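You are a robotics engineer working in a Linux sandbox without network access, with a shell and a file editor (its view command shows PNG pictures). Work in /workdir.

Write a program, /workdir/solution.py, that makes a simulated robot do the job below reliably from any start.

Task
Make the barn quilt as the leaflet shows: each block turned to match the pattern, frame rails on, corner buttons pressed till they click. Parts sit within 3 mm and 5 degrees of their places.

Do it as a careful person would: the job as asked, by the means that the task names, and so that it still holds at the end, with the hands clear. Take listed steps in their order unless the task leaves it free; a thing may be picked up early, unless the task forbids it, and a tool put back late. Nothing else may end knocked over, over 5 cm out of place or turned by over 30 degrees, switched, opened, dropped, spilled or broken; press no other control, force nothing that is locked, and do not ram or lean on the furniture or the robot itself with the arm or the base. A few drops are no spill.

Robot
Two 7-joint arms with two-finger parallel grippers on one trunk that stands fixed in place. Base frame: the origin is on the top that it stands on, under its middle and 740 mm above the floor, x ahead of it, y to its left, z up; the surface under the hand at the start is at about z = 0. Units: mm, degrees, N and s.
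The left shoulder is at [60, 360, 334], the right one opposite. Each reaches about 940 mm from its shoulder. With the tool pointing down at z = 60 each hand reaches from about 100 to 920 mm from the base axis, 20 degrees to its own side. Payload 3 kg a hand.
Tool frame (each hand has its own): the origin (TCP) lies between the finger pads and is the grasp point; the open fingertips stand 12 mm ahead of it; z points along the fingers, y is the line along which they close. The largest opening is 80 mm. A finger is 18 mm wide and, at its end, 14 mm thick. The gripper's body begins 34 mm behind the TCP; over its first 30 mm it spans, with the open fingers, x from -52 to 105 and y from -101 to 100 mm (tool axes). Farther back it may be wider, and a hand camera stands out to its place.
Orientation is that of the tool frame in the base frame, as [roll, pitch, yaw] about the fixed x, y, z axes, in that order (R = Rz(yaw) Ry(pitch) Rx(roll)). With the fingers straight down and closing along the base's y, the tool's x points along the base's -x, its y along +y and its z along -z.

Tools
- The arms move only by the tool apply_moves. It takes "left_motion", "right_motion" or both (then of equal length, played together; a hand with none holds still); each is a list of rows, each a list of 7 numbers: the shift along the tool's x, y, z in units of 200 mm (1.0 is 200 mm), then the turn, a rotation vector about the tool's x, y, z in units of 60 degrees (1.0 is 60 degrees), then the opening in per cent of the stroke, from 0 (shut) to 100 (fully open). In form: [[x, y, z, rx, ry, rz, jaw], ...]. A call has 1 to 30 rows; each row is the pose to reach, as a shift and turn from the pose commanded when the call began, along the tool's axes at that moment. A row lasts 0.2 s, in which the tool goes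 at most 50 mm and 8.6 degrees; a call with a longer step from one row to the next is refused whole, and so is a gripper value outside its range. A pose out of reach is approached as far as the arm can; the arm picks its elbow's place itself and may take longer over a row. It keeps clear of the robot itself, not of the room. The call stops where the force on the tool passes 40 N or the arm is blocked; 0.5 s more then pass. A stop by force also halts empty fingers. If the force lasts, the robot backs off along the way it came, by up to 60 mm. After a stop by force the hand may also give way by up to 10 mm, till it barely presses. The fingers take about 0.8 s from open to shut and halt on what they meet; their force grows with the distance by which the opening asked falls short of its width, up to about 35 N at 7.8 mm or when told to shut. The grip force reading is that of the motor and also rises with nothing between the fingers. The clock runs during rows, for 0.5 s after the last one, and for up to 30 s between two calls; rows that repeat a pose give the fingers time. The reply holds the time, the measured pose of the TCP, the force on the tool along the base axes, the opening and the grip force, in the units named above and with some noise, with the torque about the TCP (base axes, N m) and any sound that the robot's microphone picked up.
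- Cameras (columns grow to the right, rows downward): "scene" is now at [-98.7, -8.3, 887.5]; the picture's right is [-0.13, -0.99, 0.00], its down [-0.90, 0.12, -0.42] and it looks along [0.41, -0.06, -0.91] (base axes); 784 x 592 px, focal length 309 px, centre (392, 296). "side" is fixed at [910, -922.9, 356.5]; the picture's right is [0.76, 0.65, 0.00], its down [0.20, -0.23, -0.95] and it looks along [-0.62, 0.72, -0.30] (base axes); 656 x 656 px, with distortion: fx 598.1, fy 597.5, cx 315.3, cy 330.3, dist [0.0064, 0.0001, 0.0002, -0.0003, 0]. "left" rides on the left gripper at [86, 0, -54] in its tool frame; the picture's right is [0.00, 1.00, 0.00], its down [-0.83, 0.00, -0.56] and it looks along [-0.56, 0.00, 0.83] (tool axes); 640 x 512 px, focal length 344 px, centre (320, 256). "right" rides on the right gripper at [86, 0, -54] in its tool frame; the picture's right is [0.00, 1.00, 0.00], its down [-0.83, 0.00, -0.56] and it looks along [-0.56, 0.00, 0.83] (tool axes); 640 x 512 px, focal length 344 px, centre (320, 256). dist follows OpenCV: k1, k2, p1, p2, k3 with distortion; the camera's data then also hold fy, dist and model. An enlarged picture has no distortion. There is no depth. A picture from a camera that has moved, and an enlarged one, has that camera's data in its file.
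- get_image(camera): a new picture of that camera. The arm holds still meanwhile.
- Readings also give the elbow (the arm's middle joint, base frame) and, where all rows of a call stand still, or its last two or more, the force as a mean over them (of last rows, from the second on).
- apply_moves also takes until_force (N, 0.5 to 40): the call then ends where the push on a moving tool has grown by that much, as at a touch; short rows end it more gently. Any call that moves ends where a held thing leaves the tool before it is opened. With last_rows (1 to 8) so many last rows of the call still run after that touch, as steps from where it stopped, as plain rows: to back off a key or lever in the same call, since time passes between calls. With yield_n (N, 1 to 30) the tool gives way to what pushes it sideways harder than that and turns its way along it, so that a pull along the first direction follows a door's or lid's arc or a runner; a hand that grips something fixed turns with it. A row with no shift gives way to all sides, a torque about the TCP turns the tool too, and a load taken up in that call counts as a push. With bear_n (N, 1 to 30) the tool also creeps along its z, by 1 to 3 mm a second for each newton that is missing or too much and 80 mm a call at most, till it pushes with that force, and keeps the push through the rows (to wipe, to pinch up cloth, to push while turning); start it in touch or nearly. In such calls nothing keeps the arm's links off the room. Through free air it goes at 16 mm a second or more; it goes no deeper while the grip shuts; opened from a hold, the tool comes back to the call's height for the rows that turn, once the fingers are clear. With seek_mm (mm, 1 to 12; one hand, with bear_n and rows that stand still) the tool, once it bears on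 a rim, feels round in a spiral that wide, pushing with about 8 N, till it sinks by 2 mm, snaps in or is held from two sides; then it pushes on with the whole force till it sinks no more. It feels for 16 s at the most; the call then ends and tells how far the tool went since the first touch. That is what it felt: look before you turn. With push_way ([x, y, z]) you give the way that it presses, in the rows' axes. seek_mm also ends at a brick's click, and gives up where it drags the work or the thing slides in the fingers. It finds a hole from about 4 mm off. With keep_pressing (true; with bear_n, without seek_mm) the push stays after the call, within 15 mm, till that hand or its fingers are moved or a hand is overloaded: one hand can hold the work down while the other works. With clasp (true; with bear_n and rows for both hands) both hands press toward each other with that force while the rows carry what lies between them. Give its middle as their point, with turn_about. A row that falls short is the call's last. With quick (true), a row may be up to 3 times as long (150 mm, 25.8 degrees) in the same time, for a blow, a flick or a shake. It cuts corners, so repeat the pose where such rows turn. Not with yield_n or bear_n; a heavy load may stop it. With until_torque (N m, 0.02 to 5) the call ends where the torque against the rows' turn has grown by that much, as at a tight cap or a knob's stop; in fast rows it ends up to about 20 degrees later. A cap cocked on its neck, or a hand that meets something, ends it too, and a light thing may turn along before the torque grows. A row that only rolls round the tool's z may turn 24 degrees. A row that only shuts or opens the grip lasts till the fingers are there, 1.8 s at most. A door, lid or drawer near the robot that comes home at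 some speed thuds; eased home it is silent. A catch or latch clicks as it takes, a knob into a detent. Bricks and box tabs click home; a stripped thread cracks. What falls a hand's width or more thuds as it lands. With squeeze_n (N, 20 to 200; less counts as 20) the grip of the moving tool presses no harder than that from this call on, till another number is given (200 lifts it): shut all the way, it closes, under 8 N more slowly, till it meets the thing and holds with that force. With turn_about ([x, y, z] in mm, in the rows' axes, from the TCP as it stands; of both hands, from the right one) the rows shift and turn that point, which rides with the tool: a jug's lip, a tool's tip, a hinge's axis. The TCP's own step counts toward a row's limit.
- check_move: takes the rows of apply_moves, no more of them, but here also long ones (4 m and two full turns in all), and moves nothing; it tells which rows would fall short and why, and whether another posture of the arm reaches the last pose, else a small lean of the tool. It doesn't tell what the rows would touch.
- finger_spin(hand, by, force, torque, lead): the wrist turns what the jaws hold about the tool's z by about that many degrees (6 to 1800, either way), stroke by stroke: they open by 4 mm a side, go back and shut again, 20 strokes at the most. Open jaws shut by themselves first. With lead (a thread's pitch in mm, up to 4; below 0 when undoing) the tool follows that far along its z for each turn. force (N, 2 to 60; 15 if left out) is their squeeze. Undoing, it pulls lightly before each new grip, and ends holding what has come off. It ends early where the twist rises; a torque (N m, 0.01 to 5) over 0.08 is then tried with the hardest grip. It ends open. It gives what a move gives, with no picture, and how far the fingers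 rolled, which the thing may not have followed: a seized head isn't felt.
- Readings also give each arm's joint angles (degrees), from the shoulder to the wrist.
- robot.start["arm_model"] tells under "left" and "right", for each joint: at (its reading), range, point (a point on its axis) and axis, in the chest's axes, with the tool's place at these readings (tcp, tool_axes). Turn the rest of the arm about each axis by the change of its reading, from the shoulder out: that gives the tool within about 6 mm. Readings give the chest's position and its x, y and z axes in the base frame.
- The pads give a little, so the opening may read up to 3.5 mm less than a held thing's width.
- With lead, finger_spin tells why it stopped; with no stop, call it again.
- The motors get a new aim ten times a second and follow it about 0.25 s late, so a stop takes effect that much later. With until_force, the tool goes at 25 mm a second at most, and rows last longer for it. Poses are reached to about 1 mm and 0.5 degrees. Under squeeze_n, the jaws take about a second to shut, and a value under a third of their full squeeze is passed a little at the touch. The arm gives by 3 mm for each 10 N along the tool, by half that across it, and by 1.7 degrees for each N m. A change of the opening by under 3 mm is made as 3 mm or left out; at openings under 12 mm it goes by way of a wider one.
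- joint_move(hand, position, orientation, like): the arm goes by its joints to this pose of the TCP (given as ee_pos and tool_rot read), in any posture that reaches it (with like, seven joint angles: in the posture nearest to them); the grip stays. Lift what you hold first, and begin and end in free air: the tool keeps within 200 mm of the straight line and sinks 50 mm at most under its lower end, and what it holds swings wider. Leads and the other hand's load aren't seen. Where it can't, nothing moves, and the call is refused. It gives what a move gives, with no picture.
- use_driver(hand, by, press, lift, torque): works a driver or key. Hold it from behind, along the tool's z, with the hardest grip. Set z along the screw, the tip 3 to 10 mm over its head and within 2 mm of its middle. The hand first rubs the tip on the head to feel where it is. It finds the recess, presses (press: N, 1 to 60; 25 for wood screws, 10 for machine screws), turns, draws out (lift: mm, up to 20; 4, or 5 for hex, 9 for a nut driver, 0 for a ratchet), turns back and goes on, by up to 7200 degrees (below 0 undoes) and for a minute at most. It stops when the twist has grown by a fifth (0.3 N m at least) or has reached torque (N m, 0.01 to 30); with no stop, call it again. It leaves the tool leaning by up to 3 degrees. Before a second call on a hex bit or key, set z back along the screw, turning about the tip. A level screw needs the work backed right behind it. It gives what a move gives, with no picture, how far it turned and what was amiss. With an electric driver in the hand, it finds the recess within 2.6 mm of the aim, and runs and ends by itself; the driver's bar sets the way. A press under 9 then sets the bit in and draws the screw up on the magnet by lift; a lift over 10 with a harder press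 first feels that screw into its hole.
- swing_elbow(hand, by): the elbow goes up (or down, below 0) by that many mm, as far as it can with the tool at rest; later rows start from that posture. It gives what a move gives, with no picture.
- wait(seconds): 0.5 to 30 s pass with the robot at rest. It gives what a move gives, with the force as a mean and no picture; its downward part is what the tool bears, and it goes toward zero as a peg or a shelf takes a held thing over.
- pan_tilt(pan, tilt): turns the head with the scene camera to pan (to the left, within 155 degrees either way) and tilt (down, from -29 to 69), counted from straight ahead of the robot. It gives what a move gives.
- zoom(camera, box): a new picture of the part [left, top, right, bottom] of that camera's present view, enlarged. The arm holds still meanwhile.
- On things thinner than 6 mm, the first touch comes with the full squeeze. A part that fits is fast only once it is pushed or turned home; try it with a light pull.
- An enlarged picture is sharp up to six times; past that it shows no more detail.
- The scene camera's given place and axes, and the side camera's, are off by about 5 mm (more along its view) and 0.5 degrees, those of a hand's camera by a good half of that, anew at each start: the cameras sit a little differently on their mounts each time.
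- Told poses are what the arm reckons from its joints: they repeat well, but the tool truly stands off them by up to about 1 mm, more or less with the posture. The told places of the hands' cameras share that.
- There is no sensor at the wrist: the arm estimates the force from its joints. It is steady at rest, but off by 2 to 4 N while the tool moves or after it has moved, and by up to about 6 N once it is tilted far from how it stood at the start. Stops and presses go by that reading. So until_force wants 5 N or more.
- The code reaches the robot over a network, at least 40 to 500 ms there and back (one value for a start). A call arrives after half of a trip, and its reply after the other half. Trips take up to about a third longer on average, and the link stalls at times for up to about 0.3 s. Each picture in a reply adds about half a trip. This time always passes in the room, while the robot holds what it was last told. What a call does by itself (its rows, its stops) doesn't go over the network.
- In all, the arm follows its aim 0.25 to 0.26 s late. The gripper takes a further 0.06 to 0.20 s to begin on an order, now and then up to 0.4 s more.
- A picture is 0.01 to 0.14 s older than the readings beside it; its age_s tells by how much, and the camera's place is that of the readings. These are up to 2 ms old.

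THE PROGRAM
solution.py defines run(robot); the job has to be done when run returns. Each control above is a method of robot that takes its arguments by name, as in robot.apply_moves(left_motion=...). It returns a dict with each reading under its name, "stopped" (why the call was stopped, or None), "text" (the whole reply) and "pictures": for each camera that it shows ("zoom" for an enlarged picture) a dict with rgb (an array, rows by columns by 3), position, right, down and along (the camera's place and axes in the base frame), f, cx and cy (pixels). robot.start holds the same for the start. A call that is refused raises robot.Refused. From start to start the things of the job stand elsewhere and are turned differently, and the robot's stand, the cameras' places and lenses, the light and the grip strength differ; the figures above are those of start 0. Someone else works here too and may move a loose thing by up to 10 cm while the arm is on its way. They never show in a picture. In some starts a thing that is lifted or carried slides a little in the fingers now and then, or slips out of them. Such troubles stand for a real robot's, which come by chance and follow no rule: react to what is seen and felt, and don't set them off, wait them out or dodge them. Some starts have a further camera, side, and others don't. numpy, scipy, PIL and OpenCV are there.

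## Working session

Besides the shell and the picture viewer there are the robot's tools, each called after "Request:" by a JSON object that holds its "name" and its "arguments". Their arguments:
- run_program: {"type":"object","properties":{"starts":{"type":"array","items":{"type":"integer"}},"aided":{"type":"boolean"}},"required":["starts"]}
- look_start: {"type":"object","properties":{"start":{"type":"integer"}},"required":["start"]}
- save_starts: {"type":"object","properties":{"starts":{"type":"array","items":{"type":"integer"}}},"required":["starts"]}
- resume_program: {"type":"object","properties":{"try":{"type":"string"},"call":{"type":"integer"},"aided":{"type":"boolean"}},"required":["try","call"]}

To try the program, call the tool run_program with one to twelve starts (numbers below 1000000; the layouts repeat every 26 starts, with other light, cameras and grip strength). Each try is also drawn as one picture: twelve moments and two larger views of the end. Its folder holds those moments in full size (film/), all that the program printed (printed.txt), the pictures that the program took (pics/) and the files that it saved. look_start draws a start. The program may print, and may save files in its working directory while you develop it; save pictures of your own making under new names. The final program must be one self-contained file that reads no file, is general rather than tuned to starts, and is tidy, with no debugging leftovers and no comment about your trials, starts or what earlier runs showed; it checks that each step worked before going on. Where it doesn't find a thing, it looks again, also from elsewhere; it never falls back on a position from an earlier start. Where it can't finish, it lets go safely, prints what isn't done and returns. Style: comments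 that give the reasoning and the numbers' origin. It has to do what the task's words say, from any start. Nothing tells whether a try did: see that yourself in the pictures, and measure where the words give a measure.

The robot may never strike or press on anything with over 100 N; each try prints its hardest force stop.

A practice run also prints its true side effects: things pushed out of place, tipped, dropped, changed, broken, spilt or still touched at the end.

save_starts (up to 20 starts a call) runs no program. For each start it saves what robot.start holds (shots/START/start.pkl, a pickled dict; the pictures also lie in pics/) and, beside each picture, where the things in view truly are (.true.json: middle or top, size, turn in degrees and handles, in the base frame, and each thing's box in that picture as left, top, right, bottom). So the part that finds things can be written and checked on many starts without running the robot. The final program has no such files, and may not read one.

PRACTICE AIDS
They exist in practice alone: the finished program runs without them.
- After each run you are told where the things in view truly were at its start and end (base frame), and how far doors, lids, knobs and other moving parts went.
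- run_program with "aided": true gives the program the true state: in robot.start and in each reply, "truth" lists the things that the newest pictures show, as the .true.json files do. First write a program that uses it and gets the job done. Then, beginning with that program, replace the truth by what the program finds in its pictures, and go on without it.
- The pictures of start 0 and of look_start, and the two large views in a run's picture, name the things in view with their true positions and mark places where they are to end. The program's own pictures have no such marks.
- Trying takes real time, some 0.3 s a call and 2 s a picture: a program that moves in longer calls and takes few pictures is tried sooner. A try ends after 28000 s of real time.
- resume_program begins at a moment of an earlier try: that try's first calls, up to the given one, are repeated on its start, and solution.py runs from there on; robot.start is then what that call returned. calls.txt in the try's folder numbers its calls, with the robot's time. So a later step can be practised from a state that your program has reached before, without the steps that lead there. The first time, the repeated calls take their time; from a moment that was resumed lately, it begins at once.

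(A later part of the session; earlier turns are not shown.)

```bash
cd /workdir && cat > /tmp/a.py <<'E'
exec(open('/workdir/dev/real.py').read())
ims=[]
for name,I in (('010_start2',(596,432)),('010_start9',(35,)),('010_start4',(676,))):
    R=Run(name);R.calib()
    for i in I:
        v=R.view(i);M=Map(room_of(int(name[9:])%26));M.board=R.board_at(i);M.hide_fixtures(v);M.track_board(v);rest=v.without(M.board_solids());im=canvas(rest)
        for T in find_parts(rest,RAIL,M.area_near(v.T[:3,3],SIGHT)):
            f=Fit([rest],T,RAIL.pieces,LYING_LEVEL,(2,));print(i,T[:2,3],f.share,f.spread);im=edges_pic(rest,T,RAIL.pieces,2)
        for t in R.truth(i):
            if 'rail' in t['name']: draw(im,v,apply(flat(*t['centre'][:2],t['yaw'],t['foot_top_z'][0]),RAIL.corners))
        ims.append(im)
sheet(ims,2,'/tmp/o.png')
E
python /tmp/a.py
```

```text
596 [ 274.21 -680.33] 0.849624060150376 [0.27 0.09 0.27 0.   0.   0.  ]
432 [ 257.02 -436.52] 0.9473684210526315 [0.21 0.21 0.38 0.   0.   0.  ]
35 [ 400.31 -396.12] 0.8596491228070176 [10.    0.84  0.48  0.    0.    0.01]
676 [ 252.22 -397.33] 0.7901234567901234 [0.25 0.32 0.47 0.   0.   0.  ]
```

View /tmp/o.png

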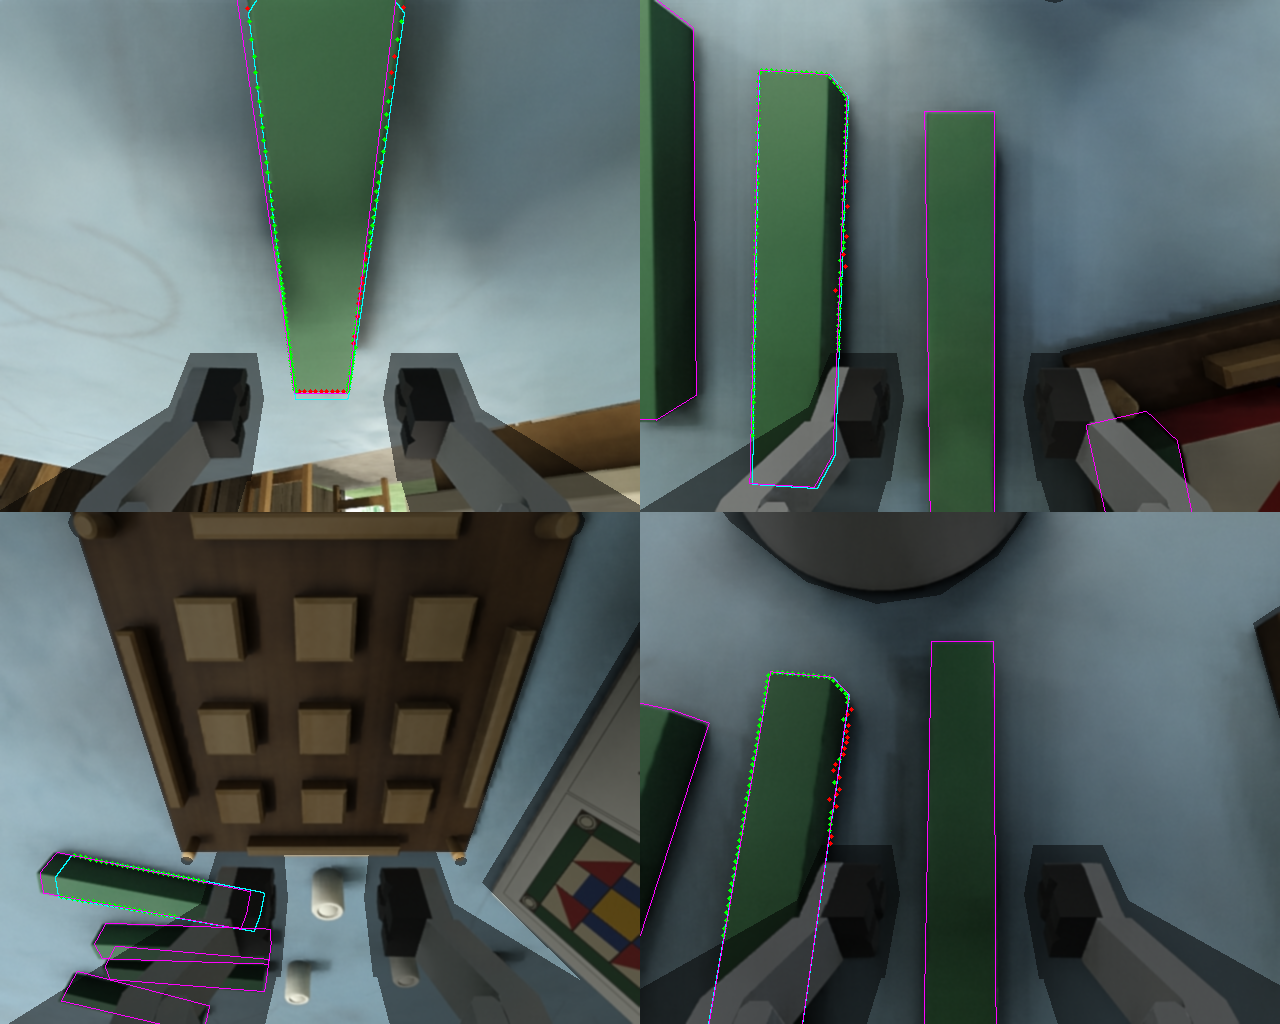

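```bash
cd /workdir && cat > /tmp/a.py <<'E'
exec(open('/workdir/dev/real.py').read())
_F=Fit.__init__
def F(s,views,guess,pieces,prior,spans=(6,3,1.5)):
    _F(s,views,guess,pieces,prior,spans)
    if pieces is RAIL.pieces: print('   fit',guess[:2,3],yaw_of(guess).round(1),'->',s.T[:3,3],yaw_of(s.T).round(1),s.count,s.visible,s.spread[:3])
Fit.__init__=F
for name,I in (('010_start2',(596,432)),('010_start9',(35,)),('010_start4',(676,))):
    R=Run(name);R.calib()
    for i in I:
        v=R.view(i);M=Map(room_of(int(name[9:])%26));M.board=R.board_at(i);M.hide_fixtures(v);M.track_board(v);rest=v.without(M.board_solids())
        print(i,[(t['centre'][:2],t['yaw']) for t in R.truth(i) if 'rail' in t['name'] and t['foot_top_z'][0]<2])
        find_parts(rest,RAIL,M.area_near(v.T[:3,3],SIGHT))
E
python /tmp/a.py
```

```text
596 [([277.0, -675.0], 55.0)]
   fit [ 272.52 -683.  ] 56.0 -> [ 274.21 -680.33   -0.35] 54.5 111 137 [0.68 0.09 0.27]
432 [([263.0, -374.0], 7.0), ([257.0, -437.0], 3.0), ([238.0, -498.0], 4.0)]
   fit [ 269.   -372.24] 8.0 -> [ 269.15 -373.26    0.17] 6.6 112 125 [10.    0.09  0.38]
   fit [ 257.   -435.24] 4.0 -> [ 257.02 -436.52    0.09] 3.2 109 114 [0.21 0.21 0.38]
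35 [([392.0, -402.0], 31.0), ([456.0, -442.0], 46.0), ([487.0, -477.0], 40.0), ([498.0, -582.0], 16.0)]
   fit [ 402.97 -395.37] 32.0 -> [ 396.2  -399.68   -0.02] 31.0 51 59 [3.56 0.82 0.48]
   fit [ 387.97 -380.37] 48.0 -> [ 400.31 -396.12    0.12] 31.8 29 59 [1.26 1.49 0.49]
676 [([241.0, -329.0], -2.0), ([252.0, -397.0], -7.0), ([260.0, -466.0], -14.0)]
   fit [ 230.   -328.51] 0.0 -> [ 230.   -328.51    0.04] -1.6 108 130 [10.    0.09  0.4 ]
   fit [ 251.   -397.51] 172.0 -> [ 252.22 -397.33    0.08] 173.0 62 81 [0.25 0.32 0.47]
```

```bash
cd /workdir && python - <<'E'
exec(open('/workdir/dev/sub.py').read())
sub('d_vision.py',"fit = Fit([view], guess, kind.pieces, LYING_LEVEL, (5, 2))","fit = Fit([view], guess, kind.pieces, LYING_LEVEL, (12, 6, 2))")
E
python /tmp/a.py; (python dev/t_loose.py 010_start0 010_start9 > /tmp/1.txt 2>&1 & python dev/t_loose.py 010_start2 010_start4 > /tmp/2.txt 2>&1; wait); cat /tmp/1.txt /tmp/2.txt | grep -v false | cut -c1-500
```

```text
596 [([277.0, -675.0], 55.0)]
   fit [ 272.52 -683.  ] 56.0 -> [ 278.19 -674.8    -0.25] 54.5 115 129 [1.01 0.08 0.25]
432 [([263.0, -374.0], 7.0), ([257.0, -437.0], 3.0), ([238.0, -498.0], 4.0)]
   fit [ 269.   -372.24] 8.0 -> [ 263.59 -373.9     0.18] 6.6 131 131 [0.19 0.08 0.37]
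   fit [ 257.   -435.24] 4.0 -> [ 257.02 -436.52    0.09] 3.2 109 114 [0.21 0.21 0.38]
35 [([392.0, -402.0], 31.0), ([456.0, -442.0], 46.0), ([487.0, -477.0], 40.0), ([498.0, -582.0], 16.0)]
   fit [ 402.97 -395.37] 32.0 -> [ 400.97 -396.86   -0.03] 31.0 53 62 [9.06 0.81 0.48]
   fit [ 387.97 -380.37] 48.0 -> [ 390.29 -403.07    0.04] 31.1 65 65 [0.61 0.8  0.48]
676 [([241.0, -329.0], -2.0), ([252.0, -397.0], -7.0), ([260.0, -466.0], -14.0)]
   fit [ 230.   -328.51] 0.0 -> [ 241.97 -328.84    0.03] -1.6 120 120 [0.28 0.09 0.4 ]
   fit [ 251.   -397.51] 172.0 -> [ 252.22 -397.35    0.05] 173.0 64 81 [0.25 0.32 0.46]
010_start0 48 11 s {'yell': (2, array([ 0.2, -0.5, -0.3]), array([0.2, 0.1, 0. ])), 'blue': (13, array([ 0. , -0.5, -0.3]), array([0.3, 0.5, 0.4])), 'red ': (20, array([-0. , -0.6, -0. ]), array([0.5, 0.6, 0.3])), 'fram': (15, array([-0.4, -0.3, -0.1]), array([0.2, 0.6, 0.3])), 'corn': (7, array([ 0. , -0.7,  0. ]), array([0.3, 0.6, 0. ]))} 
  missed [] 
  off 26 blue striped block [-1.6  2.5  0.3] 1.09
010_start9 19 4 s {'yell': (2, array([-0.2, -0.1, -0.5]), array([0. , 0.2, 0. ])), 'blue': (16, array([-0.1,  0.1, -0.5]), array([0.7, 0.7, 0.4])), 'red ': (7, array([ 0.2, -0.6, -0.4]), array([0.7, 0.9, 0.1])), 'fram': (3, array([-0.9, -0.2,  0. ]), array([0.9, 1.3, 0.1])), 'corn': (5, array([-0.3, -0.7,  0. ]), array([0.6, 1.2, 0. ]))} 
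  missed [] 
010_start2 80 19 s {'yell': (2, array([0.6, 1. , 0.2]), array([0., 0., 0.])), 'blue': (24, array([ 0.4,  0.8, -0.3]), array([0.3, 0.3, 0.3])), 'red ': (41, array([ 0.3,  0.5, -0.2]), array([0.4, 0.5, 0.1])), 'fram': (53, array([ 0.7,  0. , -0.3]), array([0.4, 0.3, 0.3])), 'corn': (3, array([ 0.5, -0.1,  0. ]), array([0.8, 0.5, 0. ]))} 
  missed [] 
  off 25 yellow block [0.1 2.5 0.4] 1.07
  off 25 blue striped block [-1.2  2.4  0.8] 1.12
  off 28 red triangle block [-0.5  3.   0.7] 1.16
010_start4 46 10 s {'yell': (3, array([0.1, 1. , 0.4]), array([0.2, 1.1, 0.1])), 'blue': (14, array([-0. ,  1. ,  0.1]), array([0.6, 0.7, 0.4])), 'red ': (31, array([ 0.8,  0.5, -0. ]), array([0.6, 0.7, 0.4])), 'fram': (9, array([ 0.6, -0.2,  0.2]), array([0.3, 0.3, 0.2])), 'corn': (10, array([0.8, 0.2, 0. ]), array([0.2, 0.2, 0. ]))} 
  missed [] 
```

```bash
cd /workdir && cat > dev/t_survey.py <<'E'
exec(open('/workdir/dev/real.py').read())
np.set_printoptions(legacy='1.25',precision=1)
for name in sys.argv[1:]:
    R=Run(name);P=R.pics();room=Room(R.view(P[0]))
    for a in [i for k,i in enumerate(P[:-6]) if R.L[i][0]=='get_image' and all(R.L[j][0]=='zoom' for j in P[k+1:k+7])]:
        I=P[P.index(a):][:7];V=[R.view(i) for i in I];M=Map(room);t0=time.time();true=R.board_at(I[-1])
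        if a>40: M.board=R.board_at(I[-1])
        for v in V: M.hide_fixtures(v)
        M.survey(V);tr={(t['name'],*t['centre'][:2]) for i in I for t in R.truth(i) if t['name'] in NAME and t['foot_top_z'][0]<2}
        e=[min((p.T[:2,3]-t[1:] for p in M.parts if p.kind is NAME[t[0]]),key=np.linalg.norm,default=np.array([99,99])) for t in tr]
        print(name,a,[sum(p.kind is k for p in M.parts) for k in STEPS],'open',[len(M.board.open_places(k)) for k in STEPS],'board',M.board.T[:2,3]-true.T[:2,3],round(wrap(yaw_of(M.board.T)-yaw_of(true.T),90),1),'parts',e and np.median(e,0),e and np.abs(e-np.median(e,0)).max(0),len(room.clutter),round(time.time()-t0))
E
python dev/t_survey.py 010_start0 010_start2 010_start4 010_start9
```

```text
010_start0 15 [1, 4, 4, 4, 5] open [1, 4, 4, 4, 4] board [ 0.5 -4.8] -0.5 parts [ 0.3 -4.4] [1.9 1.8] 24 5
010_start2 18 [1, 4, 4, 3, 7] open [1, 4, 4, 4, 4] board [7.3 5.7] 0.3 parts [7.8 6.3] [ 9.5 72.8] 37 4
010_start4 13 [1, 4, 4, 4, 4] open [1, 4, 4, 4, 4] board [5.5 8.4] 0.1 parts [5.8 9.4] [1.8 2. ] 35 4
010_start9 15 [1, 3, 4, 4, 6] open [1, 4, 4, 4, 4] board [ 2.3 -2.3] -0.6 parts [ 1.8 -0.7] [155.8  27.1] 21 4
```

```bash
cd /workdir && cat > /tmp/a.py <<'E'
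exec(open('/workdir/dev/real.py').read())
ims=[]
for name in ('010_start0','010_start2','010_start9'):
    R=Run(name);P=R.pics();room=Room(R.view(P[0]));a=[i for k,i in enumerate(P[:-6]) if R.L[i][0]=='get_image' and all(R.L[j][0]=='zoom' for j in P[k+1:k+7])][0]
    I=P[P.index(a):][:7];V=[R.view(i) for i in I];M=Map(room)
    for v in V: M.hide_fixtures(v)
    M.survey(V)
    for p in M.parts:
        if p.kind is BUTTON:
            c=p.T[:3,3]+[0,0,15];v=min(V[1:],key=lambda v:np.abs(v.pixels(v.local(c))-[392,296]).max());im=canvas(v);draw(im,v,p.corners());u=np.int32(v.pixels(v.local(c)));r=60
            im=cv2.resize(cv2.copyMakeBorder(im,200,200,200,200,0)[u[1]+200-r:u[1]+200+r,u[0]+200-r:u[0]+200+r],(240,240));f=Fit([v],p.T,BUTTON.pieces,LYING_LEVEL,(2,));cv2.putText(im,f'{name[9:]} {np.int32(c[:2])} {f.count}/{f.visible}',(2,15),0,.5,(0,255,255),1);ims.append(im)
sheet(ims,6,'/tmp/o.png')
E
python /tmp/a.py
```

```text
(no output)
```

View /tmp/o.png

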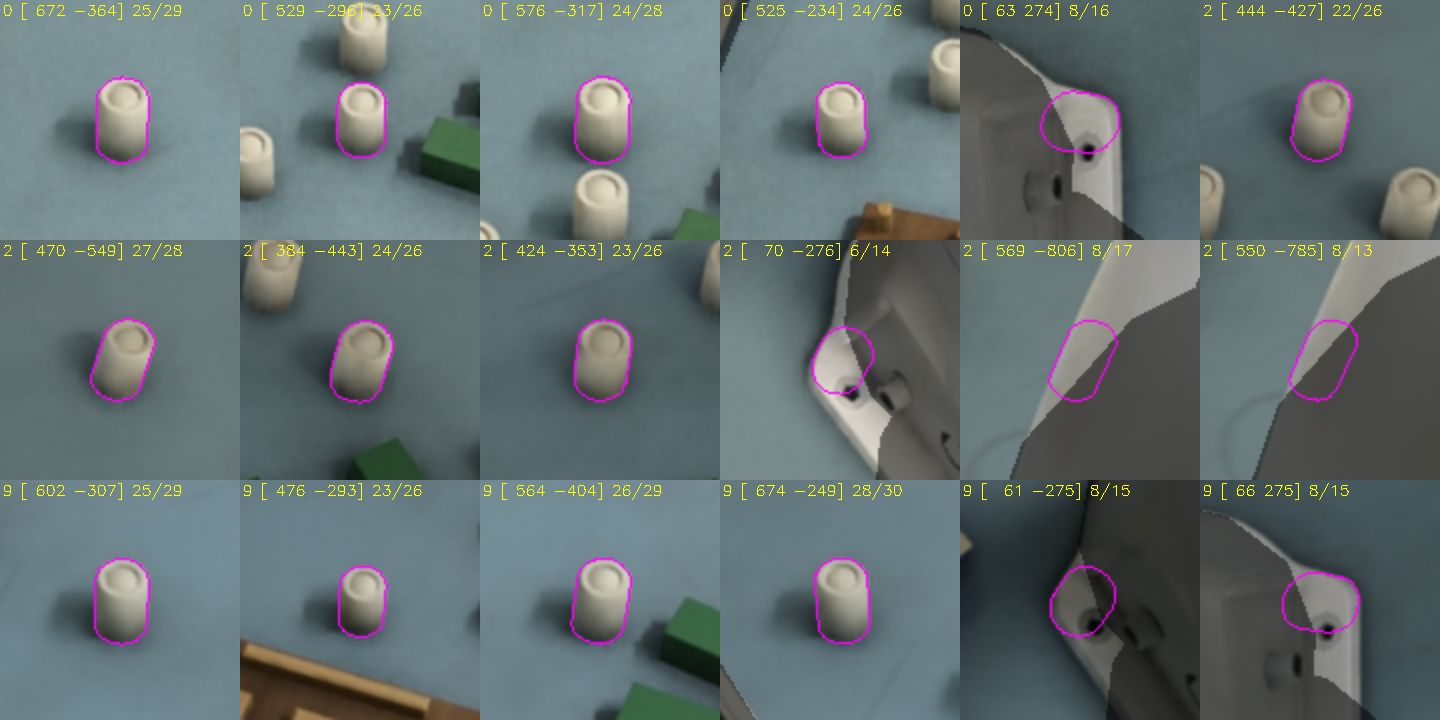

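```bash
cd /workdir && cat > dev/t_shares.py <<'E'
exec(open('/workdir/dev/real.py').read())
np.set_printoptions(legacy='1.25',precision=2)
LOG=[];_F=Fit.__init__
def F(s,views,guess,pieces,prior,spans=(6,3,1.5)):
    _F(s,views,guess,pieces,prior,spans)
    if prior is LYING_LEVEL: LOG.append(([k for k in STEPS if k.pieces is pieces][0],s))
Fit.__init__=F
rows=[]
def note(tag,truth):
    for k,f in LOG:
        ok=any(NAME.get(t['name']) is k and gap(f.T,shift(*t['centre']))<17 for t in truth)
        if f.spread[:2].max()<3: rows.append((k.name[:4],ok,round(f.share,2),f.count,tag,np.int32(f.T[:2,3]).tolist()))
    LOG.clear()
for i in (0,1,2,4,5,6,7,8,9,10,11,12):
    cam=Camera();d=pickle.load(open(f'runs/008_start{i}/full.pkl','rb'));v=View(d['pic'],cam);hide_robot(v,postures(d['r']));room=Room(v);V=[v];tr=[]
    for n in ('zl','zr'):
        d=pickle.load(open(f'runs/008_start{i}/{n}.pkl','rb'));v=View(d['pic'],cam);hide_robot(v,postures(d['r']));V.append(v);tr+=d['truth']
    M=Map(room);[M.hide_fixtures(v) for v in V];M.survey(V);note(i,tr);print(i,[sum(p.kind is k for p in M.parts) for k in STEPS],end='; ')
print()
for k in STEPS:
    T=[r for r in rows if r[0]==k.name[:4] and r[1]];Fa=[r for r in rows if r[0]==k.name[:4] and not r[1] and r[2]>.4]
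    print(k.name,len(T),'low true',sorted((r[2],r[3]) for r in T)[:10],'\n   others',sorted(((r[2],r[3]) for r in Fa),reverse=True))
E
python dev/t_shares.py | cut -c1-900
```

```text
0 [1, 4, 4, 4, 6]; 1 [1, 4, 4, 3, 6]; 2 [1, 4, 4, 2, 3]; 4 [1, 4, 4, 4, 4]; 5 [1, 4, 4, 4, 5]; 6 [1, 4, 4, 2, 4]; 7 [1, 4, 4, 4, 5]; 8 [1, 4, 4, 3, 6]; 9 [1, 3, 4, 3, 5]; 10 [1, 4, 4, 1, 4]; 11 [1, 5, 4, 1, 3]; 12 [1, 4, 4, 4, 7]; 
yellow block 18 low true [(0.83, 30), (0.86, 36), (0.9, 38), (0.91, 29), (0.95, 38), (0.95, 40), (0.95, 40), (0.96, 25), (1.0, 27), (1.0, 36)] 
   others []
blue striped block 58 low true [(0.58, 38), (0.71, 44), (0.79, 44), (0.8, 49), (0.81, 42), (0.81, 43), (0.81, 44), (0.82, 41), (0.83, 43), (0.83, 44)] 
   others [(0.45, 15)]
red triangle block 68 low true [(0.7, 48), (0.75, 42), (0.75, 47), (0.76, 53), (0.77, 49), (0.78, 52), (0.8, 44), (0.8, 47), (0.8, 47), (0.8, 48)] 
   others []
frame rail 46 low true [(0.12, 8), (0.75, 55), (0.79, 34), (0.79, 58), (0.82, 61), (0.85, 55), (0.85, 58), (0.85, 62), (0.86, 49), (0.87, 45)] 
   others []
corner button 40 low true [(0.73, 19), (0.75, 18), (0.77, 20), (0.79, 19), (0.81, 21), (0.81, 21), (0.85, 22), (0.85, 22), (0.85, 22), (0.85, 22)] 
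   others [(1.0, 26), (0.95, 20), (0.93, 25), (0.92, 24), (0.92, 24), (0.92, 24), (0.92, 24), (0.92, 24), (0.9, 18), (0.88, 23), (0.88, 23), (0.88, 23), (0.88, 23), (0.88, 23), (0.88, 23), (0.88, 23), (0.85, 22), (0.85, 22), (0.81, 21), (0.81, 21), (0.81, 21), (0.81, 21), (0.77, 20), (0.75, 18), (0.72, 13), (0.69, 9), (0.67, 8), (0.64, 9), (0.58, 7), (0.57, 8), (0.53, 8), (0.53, 8), (0.53, 8), (0.5, 9), (0.5, 8), (0.5, 8), (0.5, 6), (0.47, 8), (0.45, 10), (0.45, 9), (0.44, 8), (0.43, 9), (0.43, 9), (0.42, 5), (0.41, 9)]
```

```bash
cd /workdir && python - <<'E'
exec(open('/workdir/dev/sub.py').read())
sub('d_vision.py',"if fit.share > 0.45 and fit.spread[:2].max() < 3 and","if fit.share > 0.55 and fit.count > 13 and fit.spread[:2].max() < 3 and")
sub('e_room.py',"""    for hand, q in postures.items():
        frames = link_frames(hand, q)
""","""    for hand, q in postures.items():
        view.hide(circle(BASE_PLATE_RADIUS, 0, 15) + [*SHOULDERS[hand], 0])
        frames = link_frames(hand, q)
""")
sub('e_room.py',"BASE_RADIUS, BASE_TOP = 112.0, 158.0\n","BASE_RADIUS, BASE_TOP = 112.0, 158.0\nBASE_PLATE_RADIUS = 102.0      # the white plate under each arm\n")
sub('e_room.py',"""        self.table, self.half = self.find_table(view)
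""","""        self.eye = view.T[:3, 3]
        self.table, self.half = self.find_table(view)
""")
sub('i_job.py','''rig, room, eye = self.rig, self.map.room, self.rig.robot.start["pictures"]["scene"]["position"]''','''rig, room = self.rig, self.map.room''')
sub('i_job.py',"rays = eye + np.linspace(0.1, 1, 20)[:, None] * (spots - eye)[:, None]","rays = room.eye + np.linspace(0.1, 1, 20)[:, None] * (spots - room.eye)[:, None]")
E
cat > /tmp/a.py <<'E'
exec(open('/workdir/dev/real.py').read())
R=Run('010_start4');room=room_of(4);r=R.reading(880);P=postures(r);print(P)
M=Map(room);M.board=R.board_at(879);M.surface[:]=TABLE
for p in M.board.places: p.filled=gap(M.board.T@p.on_board,shift(164,-183))>20
m=Motion('right',room,P['left'],[]);tool=R.tool(880);held=flat(164.5,-183,heading(tool),35);grasp=inverse(held)@tool;print(grasp[:3,3])
part=Part(BUTTON,held);goals=[(flat(470,-428,-120),1.5,None)]+M.free_spots(part,'right',())
print(why(m,P['right'],finger_points(34)))
for g,c,_ in sorted(goals,key=lambda g:g[1])[:30]:
    w=carry_way(m,M.ground(),P['right'],part,24,grasp,g);print(np.int32(g[:2,3]),int(yaw_of(g)),bool(w),end='; ')
print();q=P['right']
for T in between(tool,shift(z=28)@tool,10):
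    q2,ok=reach('right',q[None],T[None],6);print(ok,q2,why(m,q2[0],finger_points(34)),why(m,q,finger_points(34)));q=q2[0]
E
python /tmp/a.py
```

```text
{'left': array([ 119. ,  -10.2,    5.7, -125.2,    1. ,  115.1,  -90.7]), 'right': array([  50.5,   -2.6,   11. , -171.8,   -4.2,  142.8,   42.7])}
[ 2.06  0.52 31.9 ]
{}
[ 470 -428] -119 False; [ 352 -232] 67 False; [ 372 -292] 67 False; [ 402 -192] 67 False; [ 402 -122] 67 False; [202  68] 67 False; [392 -52] 67 False; [ 372 -352] 67 False; [ 352 -232] 117 False; [ 352 -232] 17 False; [262  78] 67 False; [382   8] 67 False; [172 118] 67 False; [ 372 -412] 67 False; [322  88] 67 False; [ 372 -292] 117 False; [ 372 -292] 17 False; [ 402 -192] 117 False; [ 402 -192] 17 False; [ 402 -122] 117 False; [ 402 -122] 17 False; [202  68] 117 False; [202  68] 17 False; [392 -52] 117 False; [392 -52] 17 False; [ 372 -352] 117 False; [ 372 -352] 17 False; [ 352 -232] 167 False; [ 352 -232] -32 False; [262  78] 117 False; 
[False] [[  51.9    -4.67    9.87 -171.5    -3.38  139.92   42.09]] {} {}
[False] [[  54.1    -7.03    7.83 -171.5    -2.91  137.39   41.7 ]] {} {}
[False] [[  57.02   -9.37    4.85 -171.5    -3.03  134.9    41.73]] {} {}
```

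```bash
cd /workdir && python - <<'E'
exec(open('/workdir/dev/sub.py').read())
sub('c_arm.py','def reach(hand, q, goals, rounds):','def reach(hand, q, goals, rounds, lowest=LOWEST, highest=HIGHEST):')
sub('c_arm.py','stuck = ((q[busy] <= LOWEST) & (step < 0)) | ((q[busy] >= HIGHEST) & (step > 0))','stuck = ((q[busy] <= lowest) & (step < 0)) | ((q[busy] >= highest) & (step > 0))')
sub('c_arm.py','q[busy] = np.clip(q[busy] + step, LOWEST, HIGHEST)','q[busy] = np.clip(q[busy] + step, lowest, highest)')
sub('f_plan.py','''        posture at the end; or None.  Where it starts inside a margin, it may go no deeper."""
        least = np.minimum(self.gaps(q, load) - 2, 0)
''','''        posture at the end; or None.  Where it starts inside a margin, it may go no deeper; a
        joint that starts at its stop may use what was to spare there."""
        least = np.minimum(self.gaps(q, load) - 2, 0)
        lowest, highest = LOWEST - 2.5 * (q < LOWEST + 1), HIGHEST + 2.5 * (q > HIGHEST - 1)
''')
sub('f_plan.py','moved, arrived = reach(self.hand, postures, poses[alive, k], 6)','moved, arrived = reach(self.hand, postures, poses[alive, k], 6, lowest, highest)')
sub('f_plan.py','''        near a margin or a joint's stop and is infinite where the pose can't be taken."""''','''        near a margin or a joint's stop and with a twisted forearm, where the robot's control
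        parts from this model; it is infinite where the pose can't be taken."""''')
sub('f_plan.py','cost = np.maximum(15 - clearance, 0) / 5 + np.maximum(6 - slack, 0) / 2','cost = np.maximum(15 - clearance, 0) / 5 + np.maximum(6 - slack, 0) / 2 + np.maximum(np.abs(q[:, 4]) - 75, 0) / 15')
sub('f_plan.py','''so that it can open 1 mm above the ground."""
    return np.maximum(1 - np.minimum''','''so that it can open 2 mm above the ground."""
    return np.maximum(2 - np.minimum''')
sub('f_plan.py','0.5 if aside else 13.5)]','0.5 if aside else 14.5)]')
sub('b_kit.py','''        self.kind, self.on_board, self.filled = kind, on_board, False
''','''        self.kind, self.on_board, self.filled = kind, on_board, False
        self.pressed_again = False
''')
sub('b_kit.py','''    def seated(self):
''','''    def place_under(self, part):
        """The open place that a part has dropped into, fully or in part; or None.  Its corners
        may be 5 mm off over the table, since its neighbours hide much of its outline."""
        for place in self.open_places(part.kind):
            seat = part.kind.nearest_turn(self.T @ place.on_board, part.T)
            if np.abs(apply(seat, part.kind.corners) - part.corners())[:, :2].max() < 5 and part.T[2, 3] < STUD_TOP:
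                return place
        return None

    def seated(self):
''')
s=open('/workdir/src/h_map.py').read()
a=s.index('    def add_found(self, part):');b=s.index('    def odd_spots')
s=s[:a]+'''    def add_found(self, part):
        if not part.astray():
            part.T = levelled(part.T)
        self.parts.append(part)

'''+s[b:]
open('/workdir/src/h_map.py','w').write(s)
sub('g_rig.py','''    def jaws(self, hand, opening):''','''    def seek(self, hand):
        """Bear straight down with 8 N and feel in a spiral of 5 mm for a way to sink."""
        tool = self.tool(hand)
        self.call(self.robot.apply_moves, **self.rows(hand, [tool] * 3), bear_n=8, seek_mm=5, push_way=(-tool[2, :3]).tolist())

    def heard_click(self):
        return bool(re.search("heard:.*(snap|click)", self.reading["text"]))

    def jaws(self, hand, opening):''')
sub('i_job.py','gap(thing.T, before) > 5 or','gap(thing.T, before) > 10 or')
s=open('/workdir/src/i_job.py').read()
a=s.index('    def set_in_place(self):');b=s.index('    def free_hands')
s=s[:a]+'''    def line_up(self):
        """Bring the held part over its place, seen in the same picture as the part itself, so
        that the errors of arm and camera cancel.  Gives the tool's pose for letting go."""
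        rig, plan, board = self.rig, self.holding, self.map.board
        hand, kind, goal, height = plan.hand, plan.thing.kind, plan.goal, 0.0
        on_board = inverse(board.T) @ kind.nearest_turn(board.T @ plan.place.on_board, goal)
        for _ in range(7):
            fit = self.measure_held()
            before, goal, height = goal, board.T @ on_board, fit.T[2, 3] if fit else height
            if gap(goal, before) > 12 or angle_between(goal, before) > 6:      # the board was moved
                way = self.way_to(goal)
                if way is None:
                    raise Setback("the place has gone out of reach")
                self.carry(way)
                continue
            above = shift(z=height + OVER_QUILT - BOARD_TOP) @ goal
            miss = np.abs(apply(self.held_pose(), kind.corners) - apply(above, kind.corners)).max(0)
            print("miss", miss, "grasp", plan.grasp[:3, 3], fit and (fit.share, fit.T[:3, 3], yaw_of(fit.T)))
            touched = miss.max() > 0.5 and rig.feel(hand, above @ plan.grasp, 8, 4.0)
            if touched:      # the part hangs lower than it seemed to
                rig.move(hand, [shift(z=6) @ rig.tool(hand)])
            elif miss[2] < 4 and miss[:2].max() < 1.5:
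                return shift(z=height + release_lift(self.map.ground(), goal @ plan.grasp, plan.width)) @ goal @ plan.grasp
        raise Setback(f"the {kind.name} does not line up with its place")

    def entered(self, end):
        """Friction may stop a part on the chamfer of its stud or pin; let go, it slides on."""
        self.check_grip()
        below = QUILT_TOP - 3.5 if self.holding.thing.kind.round else STUD_TOP
        return self.held_pose()[2, 3] < below or self.rig.tool(self.holding.hand)[2, 3] < end[2, 3] + 2

    def lower_in(self):
        """Lower the held part into its place; where it catches on a rim, look again, then feel for it."""
        rig, hand = self.rig, self.holding.hand
        for by_feel in (False, True, True):
            end = self.line_up()
            above = rig.tool(hand)
            rig.feel(hand, end, 7, 1.5)
            print("down", self.held_pose()[2, 3], (end @ inverse(self.holding.grasp))[2, 3], rig.reading[hand + "_contact_force"])
            if by_feel and not self.entered(end):
                rig.seek(hand)
                print("seek", rig.reading["text"][-300:])
                rig.move(hand, [shift(z=max(end[2, 3] - rig.tool(hand)[2, 3], 0.5)) @ rig.tool(hand)])
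            if self.entered(end):
                return
            rig.move(hand, [above])
        raise Setback(f"the {self.holding.thing.kind.name} does not go into its place")

    def press_home(self, hand, place):
        """Press with shut fingers on the part below them, ever harder until it is down or, if it
        is a button, clicks.  Their height tells whether it sits, and a picture which way round."""
        rig, kind, tips = self.rig, place.kind, finger_points(0)
        rig.jaws(hand, 0)
        start, seated = rig.tool(hand), BOARD_TOP + kind.height
        for force in (15, 25, 36) if kind.round else (9, 20):
            rig.feel(hand, shift(z=seated - 3 - 0.4 * force - apply(start, tips)[:, 2].min()) @ start, force, 1.2)
            height, clicked = apply(rig.tool(hand), tips)[:, 2].min() - seated, rig.heard_click()
            print("press", force, height, rig.reading[hand + "_contact_force"], clicked)
            down = abs(height) < (3 if clicked else 1.5)
            if down and (clicked or not kind.round):
                break
        rig.move(hand, [start])
        self.rise(hand)
        view, place.filled = self.hand_view(hand), down
        self.map.track_board(view)
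        share = colour_share(view, kind, self.map.board.T @ place.on_board, kind.top_colours)
        print("share", share)
        if not down or share < 0.75:
            place.filled = False
            raise Setback(f"the {kind.name} does not sit in its place")
        self.in_doubt = None
        self.say(f"a {kind.name} is in place")

    def fill(self):
        """Put the held part into its place."""
        plan = self.holding
        plan.place.pressed_again = False
        self.carry(plan.way)
        self.lower_in()
        top = self.held_pose()[2, 3] + plan.thing.kind.height
        self.let_go(top + 6 - apply(self.rig.tool(plan.hand), finger_points(0))[:, 2].min())
        self.press_home(plan.hand, plan.place)

    def press_in(self, hand, part):
        """A part that has dropped into a place only needs pressing; tells whether that was tried."""
        place = self.map.board.place_under(part)
        if place is None or place.pressed_again:
            return False
        motion, fingers, top = self.motion(hand), finger_points(AJAR)[::2], part.corners()[:, 2].max()
        starts = np.array([grasp_pose(*part.T[:2, 3], top + 8, yaw, tilt) for tilt in (0, 15, 30) for yaw in range(0, 360, 20)])
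        postures, costs = motion.solve(shift(z=BOARD_TOP + part.kind.height - top - 8) @ starts, fingers)
        for k in np.argsort(costs, kind="stable")[:min(8, np.isfinite(costs).sum())]:
            entry = motion.way_out(postures[k], starts[k], fingers)
            if entry:
                self.travel(hand, entry[1])
                self.rig.move(hand, [shift(z=HOVER) @ starts[k], starts[k]])
                self.map.parts.remove(part)
                self.in_doubt, place.pressed_again = part, True
                self.press_home(hand, place)
                return True
        return False

'''+s[b:]
open('/workdir/src/i_job.py','w').write(s)
sub('i_job.py','''            if any(self.move_aside(hand, stray) for hand in self.hands_for(stray.T[:3, 3])) or self.clear_beside(stray):
''','''            hands = self.hands_for(stray.T[:3, 3])
            if any(means(hand, stray) for means in (self.press_in, self.move_aside) for hand in hands) or self.clear_beside(stray):
''')
s=open('/workdir/dev/fake.py').read()
s=s.replace("s.reading('force','click')","s.reading('force','heard: snap')").replace("def apply_moves(s,until_force=None,**kw):\n","def apply_moves(s,until_force=None,bear_n=None,seek_mm=None,push_way=None,**kw):\n        if seek_mm: s.log.append('seek');return s.reading()\n")
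open('/workdir/dev/fake.py','w').write(s)
s=open('/workdir/dev/z_debug.py').read()
s=s.replace("_run = run\n","""_say = Scout.say
def _dump(job, text):
    _say(job, text)
    if isinstance(text, Setback) and job.map:
        rig = job.rig; robot, rig.robot = rig.robot, None; reading, rig.reading = rig.reading, robot._strip(rig.reading)
        _pickle.dump(job, open(f'snap{len(robot.log) - 1}.pkl', 'wb')) if 0 else open(f'snap{len(robot.log) - 1}.pkl', 'wb').write(_pickle.dumps(_plain(job)))
        rig.robot, rig.reading = robot, reading
def _plain(o):
    if isinstance(o, Kind): return ('KIND', o.name)
    if isinstance(o, (Scout, Rig, Map, Room, Board, Place, Part, Plan, Camera)): return ('OBJ', type(o).__name__, id(o), {k: _plain(v) for k, v in o.__dict__.items()})
    if isinstance(o, dict): return {k: _plain(v) for k, v in o.items()}
    if isinstance(o, list): return [_plain(v) for v in o]
    return o
Scout.say = _dump
_run = run
""").replace("_pickle.dump(job, open(f'snap{len(robot.log) - 1}.pkl', 'wb')) if 0 else ","")
open('/workdir/dev/z_debug.py','w').write(s)
open('/workdir/dev/real.py','a').write('''
def load_snap(name,call):
    seen={}
    def mk(o):
        if isinstance(o,tuple) and len(o)==2 and isinstance(o[0],str) and o[0]=='KIND': return _kind(o[1])
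        if isinstance(o,tuple) and len(o)==4 and isinstance(o[0],str) and o[0]=='OBJ':
            if o[2] not in seen: C=globals()[o[1]];seen[o[2]]=x=C.__new__(C);x.__dict__.update({k:mk(v) for k,v in o[3].items()})
            return seen[o[2]]
        if isinstance(o,dict): return {k:mk(v) for k,v in o.items()}
        if isinstance(o,list): return [mk(v) for v in o]
        return o
    return mk(pickle.load(open(f'/workdir/runs/{name}/snap{call}.pkl','rb')))
''')
E
python /tmp/a.py | tail -5 | cut -c1-300; bash dev/par.sh 0 2 9 4
```

```text
{}
[ 470 -428] -119 True; [ 352 -232] 67 True; [ 372 -292] 67 True; [ 402 -192] 67 True; [ 402 -122] 67 True; [202  68] 67 True; [392 -52] 67 True; [ 372 -352] 67 True; [ 352 -232] 117 True; [ 352 -232] 17 True; [262  78] 67 True; [382   8] 67 True; [172 118] 67 True; [ 372 -412] 67 True; [322  88] 67 
[False] [[  51.9    -4.67    9.87 -171.5    -3.38  139.92   42.09]] {} {}
[False] [[  54.1    -7.03    7.83 -171.5    -2.91  137.39   41.7 ]] {} {}
[False] [[  57.02   -9.37    4.85 -171.5    -3.03  134.9    41.73]] {} {}
2 OK t=596 cpu=50 e=0.4   SLIDE 
0 OK t=692 cpu=67 e=0.3  ['short'] SLIDE, Rb, Rb, #12 right hand fell short of its aim, Rr 
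9 OK t=760 cpu=57 e=0.7   SLIDE, Rb, Rb, #7 thing is not where it was, Rb, Rr 
4 OK t=614 cpu=48 e=0.5   SLIDE, Rf 
```

```bash
cd /workdir && python - <<'E'
exec(open('/workdir/dev/sub.py').read())
sub('i_job.py','''            if touched:      # the part hangs lower than it seemed to
''','''            if touched:      # the part hangs lower than it seemed to
                plan.grasp = shift(z=np.clip(self.held_pose()[2, 3] - QUILT_TOP, 0, 8)) @ plan.grasp
''')
E
cat > dev/x_seek.py <<'E'

def _run(robot):
    rig = Rig(robot); h = 'right'; rig.openings[h] = 0; top = rig.tool(h)
    def extra(): return ' | '.join(l for l in rig.reading['text'].split('\n') if not l.startswith(('left', 'right', 'chest', 'head', 'time_s')))[:330]
    def state(tag): print(tag, rig.reading['time_s'], rig.tool(h)[:3, 3] - top[:3, 3], rig.reading[h + '_contact_force'], rig.width(h), extra())
    for dx, dy in ((0, 0), (1.5, 0), (0, -2.5), (-3, 0), (2.5, 2.5), (-1, 4.5)):
        print('---', dx, dy)
        rig.move(h, [shift(dx, dy) @ top])
        t = rig.feel(h, shift(dx, dy, -DEPTH) @ top, 7, 1.5); state(f'down {t}')
        if t:
            rig.seek(h); state('seek')
        rig.move(h, [shift(z=top[2, 3] - rig.tool(h)[2, 3]) @ rig.tool(h)])
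        r = robot.get_image(camera=h)
        print([(t['name'][:5], t['centre'], t['yaw'], t['tilt']) for t in r['truth'] if t['name'][0] == 'q' or t['foot_top_z'][0] > 25])
E
python dev/calls.py 010_start0 230-236 541-547 | cut -c1-150; bash dev/build.sh; (cat dev/x_seek.py; echo "DEPTH = 19") >> solution.py
```

```text
230 get_image right
231 apply r 4 371.7 [328.7, -204.5, 57.8] [-179  -15 -126] [  50    6  -18 -162   -7  154   31] w 48.4 F [0.2, 0.7, 0.9] 
233 get_image right
234 apply r 8 375.9 [328.8, -204.6, 46.9] [ 179  -15 -126] [  50    9  -17 -161   -5  155   29] w 48.4 F [0.6, 1.1, 1.1] 
235 apply r 1 377.1 [328.8, -204.5, 46.9] [ 179  -15 -126] [  50    9  -17 -161   -6  155   29] w 59.4 F [-0.2, 0.5, 1.2] 
236 apply r 1 378.1 [328.5, -204.7, 64.5] [ 179  -15 -126] [  50    5  -18 -162   -8  152   30] w 59.4 F [-0.1, 0.4, -0.3] 
541 get_image right
542 apply r 7 855.5 [387.2, -356.7, 64.2] [-179    0  173] [   3    4   -3 -167    0  172   52] w 22.2 F [-0.1, 0.6, 0.3] 
544 get_image right
545 apply r 13 860.7 [386.5, -356.1, 45.3] [-179    0  173] [   3    9   -1 -167    2  176   51] w 22.2 F [0.0, 1.0, 0.6] 
546 apply r 1 862.0 [386.6, -356.0, 45.3] [179   0 173] [   1    9    0 -167    2  176   50] w 34.1 F [-0.7, 1.1, 0.7] 
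547 apply r 1 863.0 [385.9, -355.9, 65.4] [179   0 173] [   2    4   -1 -168    1  172   50] w 34.1 F [-0.5, -0.1, -0.3] 
2270 solution.py
```

Request:
{"name": "resume_program", "arguments": {"try": "010_start0", "call": 544, "aided": true}}

```text
start 0: the program ran to its end; ended at 894 s after 27 calls; force stops 1, the hardest at 40 N; side effects: quilt corner is still touched; picture: runs/011_start0/film.png
truly, at the start (base frame, mm): quilt backing board middle [338.0, -248.0, 14.0], turned -35.0 degrees; yellow block middle [171.0, -59.0, 10.0], turned -43.0 degrees; blue striped block middle [154.0, -164.0, 10.0], turned 79.0 degrees; blue striped block middle [98.0, 26.0, 10.0], turned -53.0 degrees; blue striped block middle [227.0, 41.0, 10.0], turned 130.0 degrees; blue striped block middle [35.0, -182.0, 10.0], turned -131.0 degrees; red triangle block middle [186.0, 136.0, 10.0], turned 135.0 degrees; red triangle block middle [92.0, -100.0, 10.0], turned -58.0 degrees; red triangle block middle [253.0, -95.0, 10.0], turned -133.0 degrees; red triangle block middle [311.0, -40.0, 10.0], turned 36.0 degrees; green frame rail middle [456.0, -373.0, 10.0], turned 47.0 degrees; green frame rail middle [481.0, -415.0, 10.0], turned 48.0 degrees; green frame rail middle [520.0, -467.0, 10.0], turned 39.0 degrees; green frame rail middle [585.0, -511.0, 10.0], turned 67.0 degrees; white corner button middle [525.0, -229.0, 16.0], turned -39.0 degrees; white corner button middle [577.0, -311.0, 16.0], turned -40.0 degrees
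truly, at the end (base frame, mm): 
real 336 cpu 2
```

```bash
cd /workdir; cut -c1-520 runs/011_start0/log.txt
```

```text
[0] --- 0 0
[2] down False 853.2 [ -0.5   0.3 -18.4] [0.4, 0.5, 1.0] 22.2 stops so far: 1, the hardest at 40 N
[4] []
[4] --- 1.5 0
[6] down True 857.9 [ 1.3  0.2 -7.9] [-0.7, 0.7, -0.1] 22.2 stops so far: 1, the hardest at 40 N | stopped in row 8 (right hand): the force on the tool changed by as much as was asked; the commanded pose now lies on the row's line, as far along as the tool got
[7] seek 861.2 [  1.   -0.2 -20.6] [0.2, 0.5, 1.6] 22.2 the right tool went since the first touch: [-0.6, -0.4, -11.8] | stops so far: 1, the hardest at 40 N | stopped in row 3 (right hand): it sank and bears again, or is held from two sides; the commanded pose is now the measured one
[9] []
[9] --- 0 -2.5
[11] down True 866.2 [ 0.4 -2.3 -8.5] [0.6, 0.8, 0.2] 22.2 stops so far: 1, the hardest at 40 N | stopped in row 10 (right hand): the force on the tool changed by as much as was asked; the commanded pose now lies on the row's line, as far along as the tool got
[12] seek 870.2 [ -0.7  -1.9 -20.9] [0.5, 2.0, 0.8] 22.0 the right tool went since the first touch: [-1.6, 0.0, -12.0] | stops so far: 1, the hardest at 40 N | stopped in row 3 (right hand): it sank and bears again, or is held from two sides; the commanded pose is now the measured one
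[14] []
[14] --- -3 0
[16] down True 874.9 [-2.8  0.3 -7. ] [-0.2, 0.5, 0.9] 22.0 stops so far: 1, the hardest at 40 N | stopped in row 7 (right hand): the force on the tool changed by as much as was asked; the commanded pose now lies on the row's line, as far along as the tool got
[17] seek 879.7 [ -3.1  -1.  -23.5] [-1.2, -0.1, 0.7] 22.0 the right tool went since the first touch: [-0.4, -1.4, -16.4] | heard: snap | stops so far: 1, the hardest at 40 N | stopped in row 3 (right hand): it sank and bears again, or is held from two sides; the commanded pose is now the measured one
[19] []
[19] --- 2.5 2.5
[21] down False 886.7 [  3.5   3.  -17.5] [-0.3, 0.5, -2.3] 22.2 stops so far: 1, the hardest at 40 N
[23] []
[23] --- -1 4.5
[25] down False 892.5 [ -1.2   4.8 -17.5] [0.2, 0.4, -2.0] 22.2 stops so far: 1, the hardest at 40 N
[27] []
```

```bash
cd /workdir && cat > dev/stops.py <<'E'
import pickle,sys,re
for name in sys.argv[1:]:
    L=pickle.load(open(f'/workdir/runs/{name}/calls.pkl','rb'));last=''
    for i,(n,kw,r) in enumerate(L):
        if isinstance(r,dict):
            m=re.search('stops so far.*',r.get('text',''));h=re.search('heard.*',r.get('text',''))
            if m and m[0]!=last: last=m[0];print(name,i,n,kw.get('until_force'),last,'|',(r['stopped'] or '')[:110])
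            elif h and 'snap' not in h[0] or r.get('stopped') and 'as much as was asked' not in r['stopped']: print(name,i,n,h and h[0],(r['stopped'] or '')[:110])
E
python dev/stops.py 010_start0 010_start2 010_start4 010_start9
```

```text
010_start0 641 apply_moves None stopped in row 4 (right hand): the held thing left the tool; the commanded pose is now the measured one
010_start4 935 joint_move None stops so far: 1, the hardest at 40 N | stopped (left hand): the force on the tool passed its limit at 40 N (the readings are from after the stop); th
010_start9 258 joint_move None stops so far: 1 | stopped (left hand): the arm was blocked; the commanded pose is now the measured one
010_start9 271 joint_move None stops so far: 2, the hardest at 40 N | stopped (left hand): the force on the tool passed its limit at 40 N (the readings are from after the stop); th
```

View /workdir/runs/011_start0/film.png

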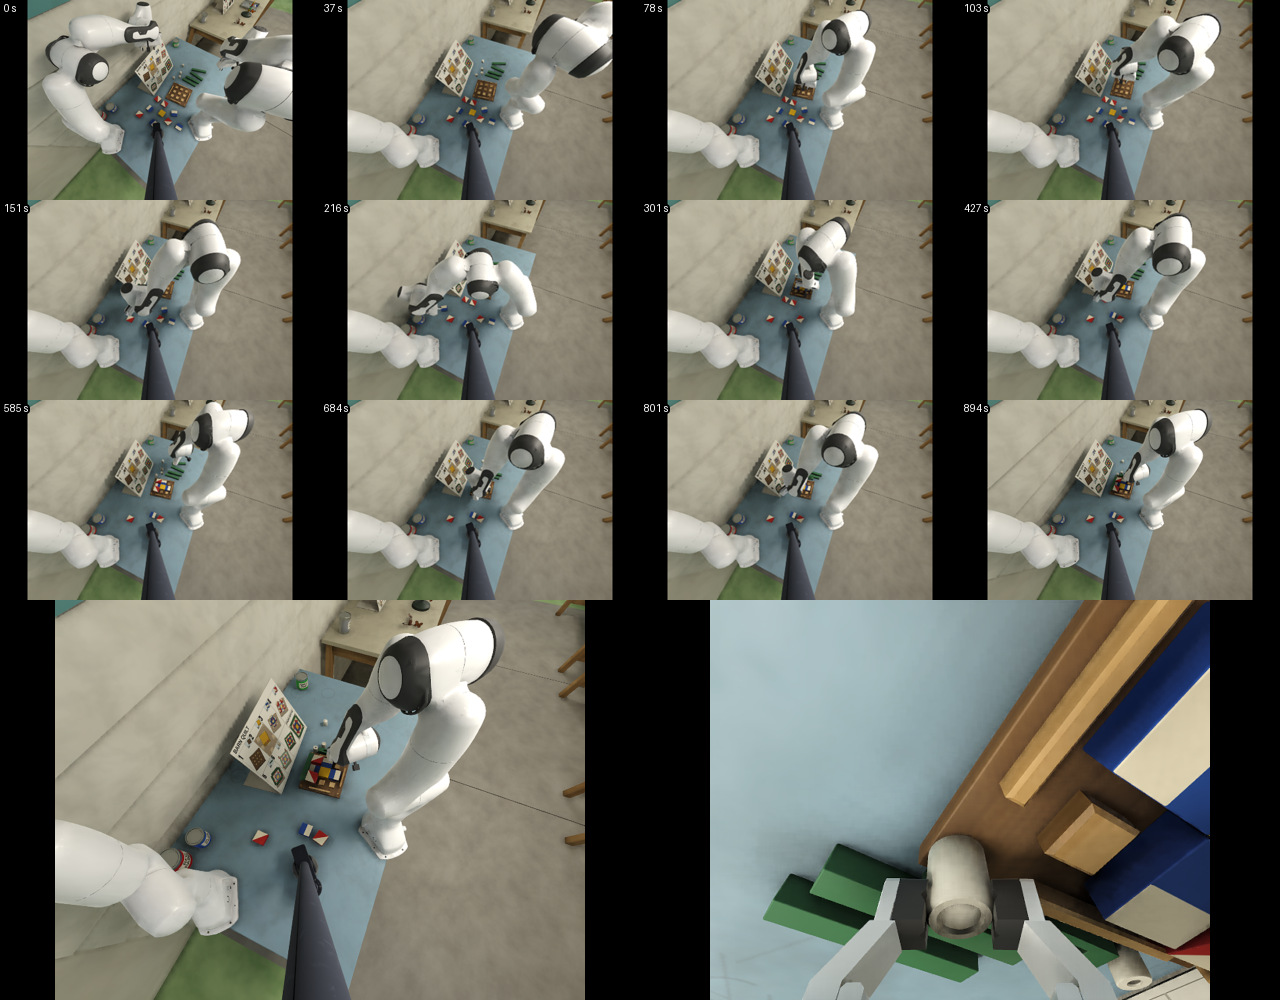

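```bash
cd /workdir && ls runs/011_start0 runs/011_start0/pics | head -30; grep -n -i "stop" runs/011_start0/calls.txt | head -20; head -3 runs/011_start0/calls.txt; python - <<'E'
import pickle
L=pickle.load(open('/workdir/runs/011_start0/calls.pkl','rb'));print(L[0][2]['text'][-600:]);print(L[1][2]['text'][-300:]);print(L[0][2]['time_s'])
E
```

```text
runs/011_start0:
calls.pkl
calls.txt
film
film.png
log.txt
pics
printed.txt
solution.py

runs/011_start0/pics:
598_right.json
598_right.png
602_right.json
602_right.png
607_right.json
607_right.png
612_right.json
612_right.png
617_right.json
617_right.png
621_right.json
621_right.png
626_right.json
626_right.png
1 1.2 s wait
2 1.5 s get_image
3 3.1 s apply_moves
taken
4.7, -1.8, 167.8, 1.7, 7.7, 6.2]
right_elbow: [168.0, -357.0, 642.0]
right joints allow a turn about the tool's z of: [160.0, -270.0]
chest position: [-0.1, -0.2, 333.9]
chest axes: [[1.0, 0.0, 0.0], [0.0, 1.0, 0.0], [0.0, 0.0, 1.0]]
head pan, tilt: [-21.8, 66.0]
stops so far: 1, the hardest at 40 N
848.6
```

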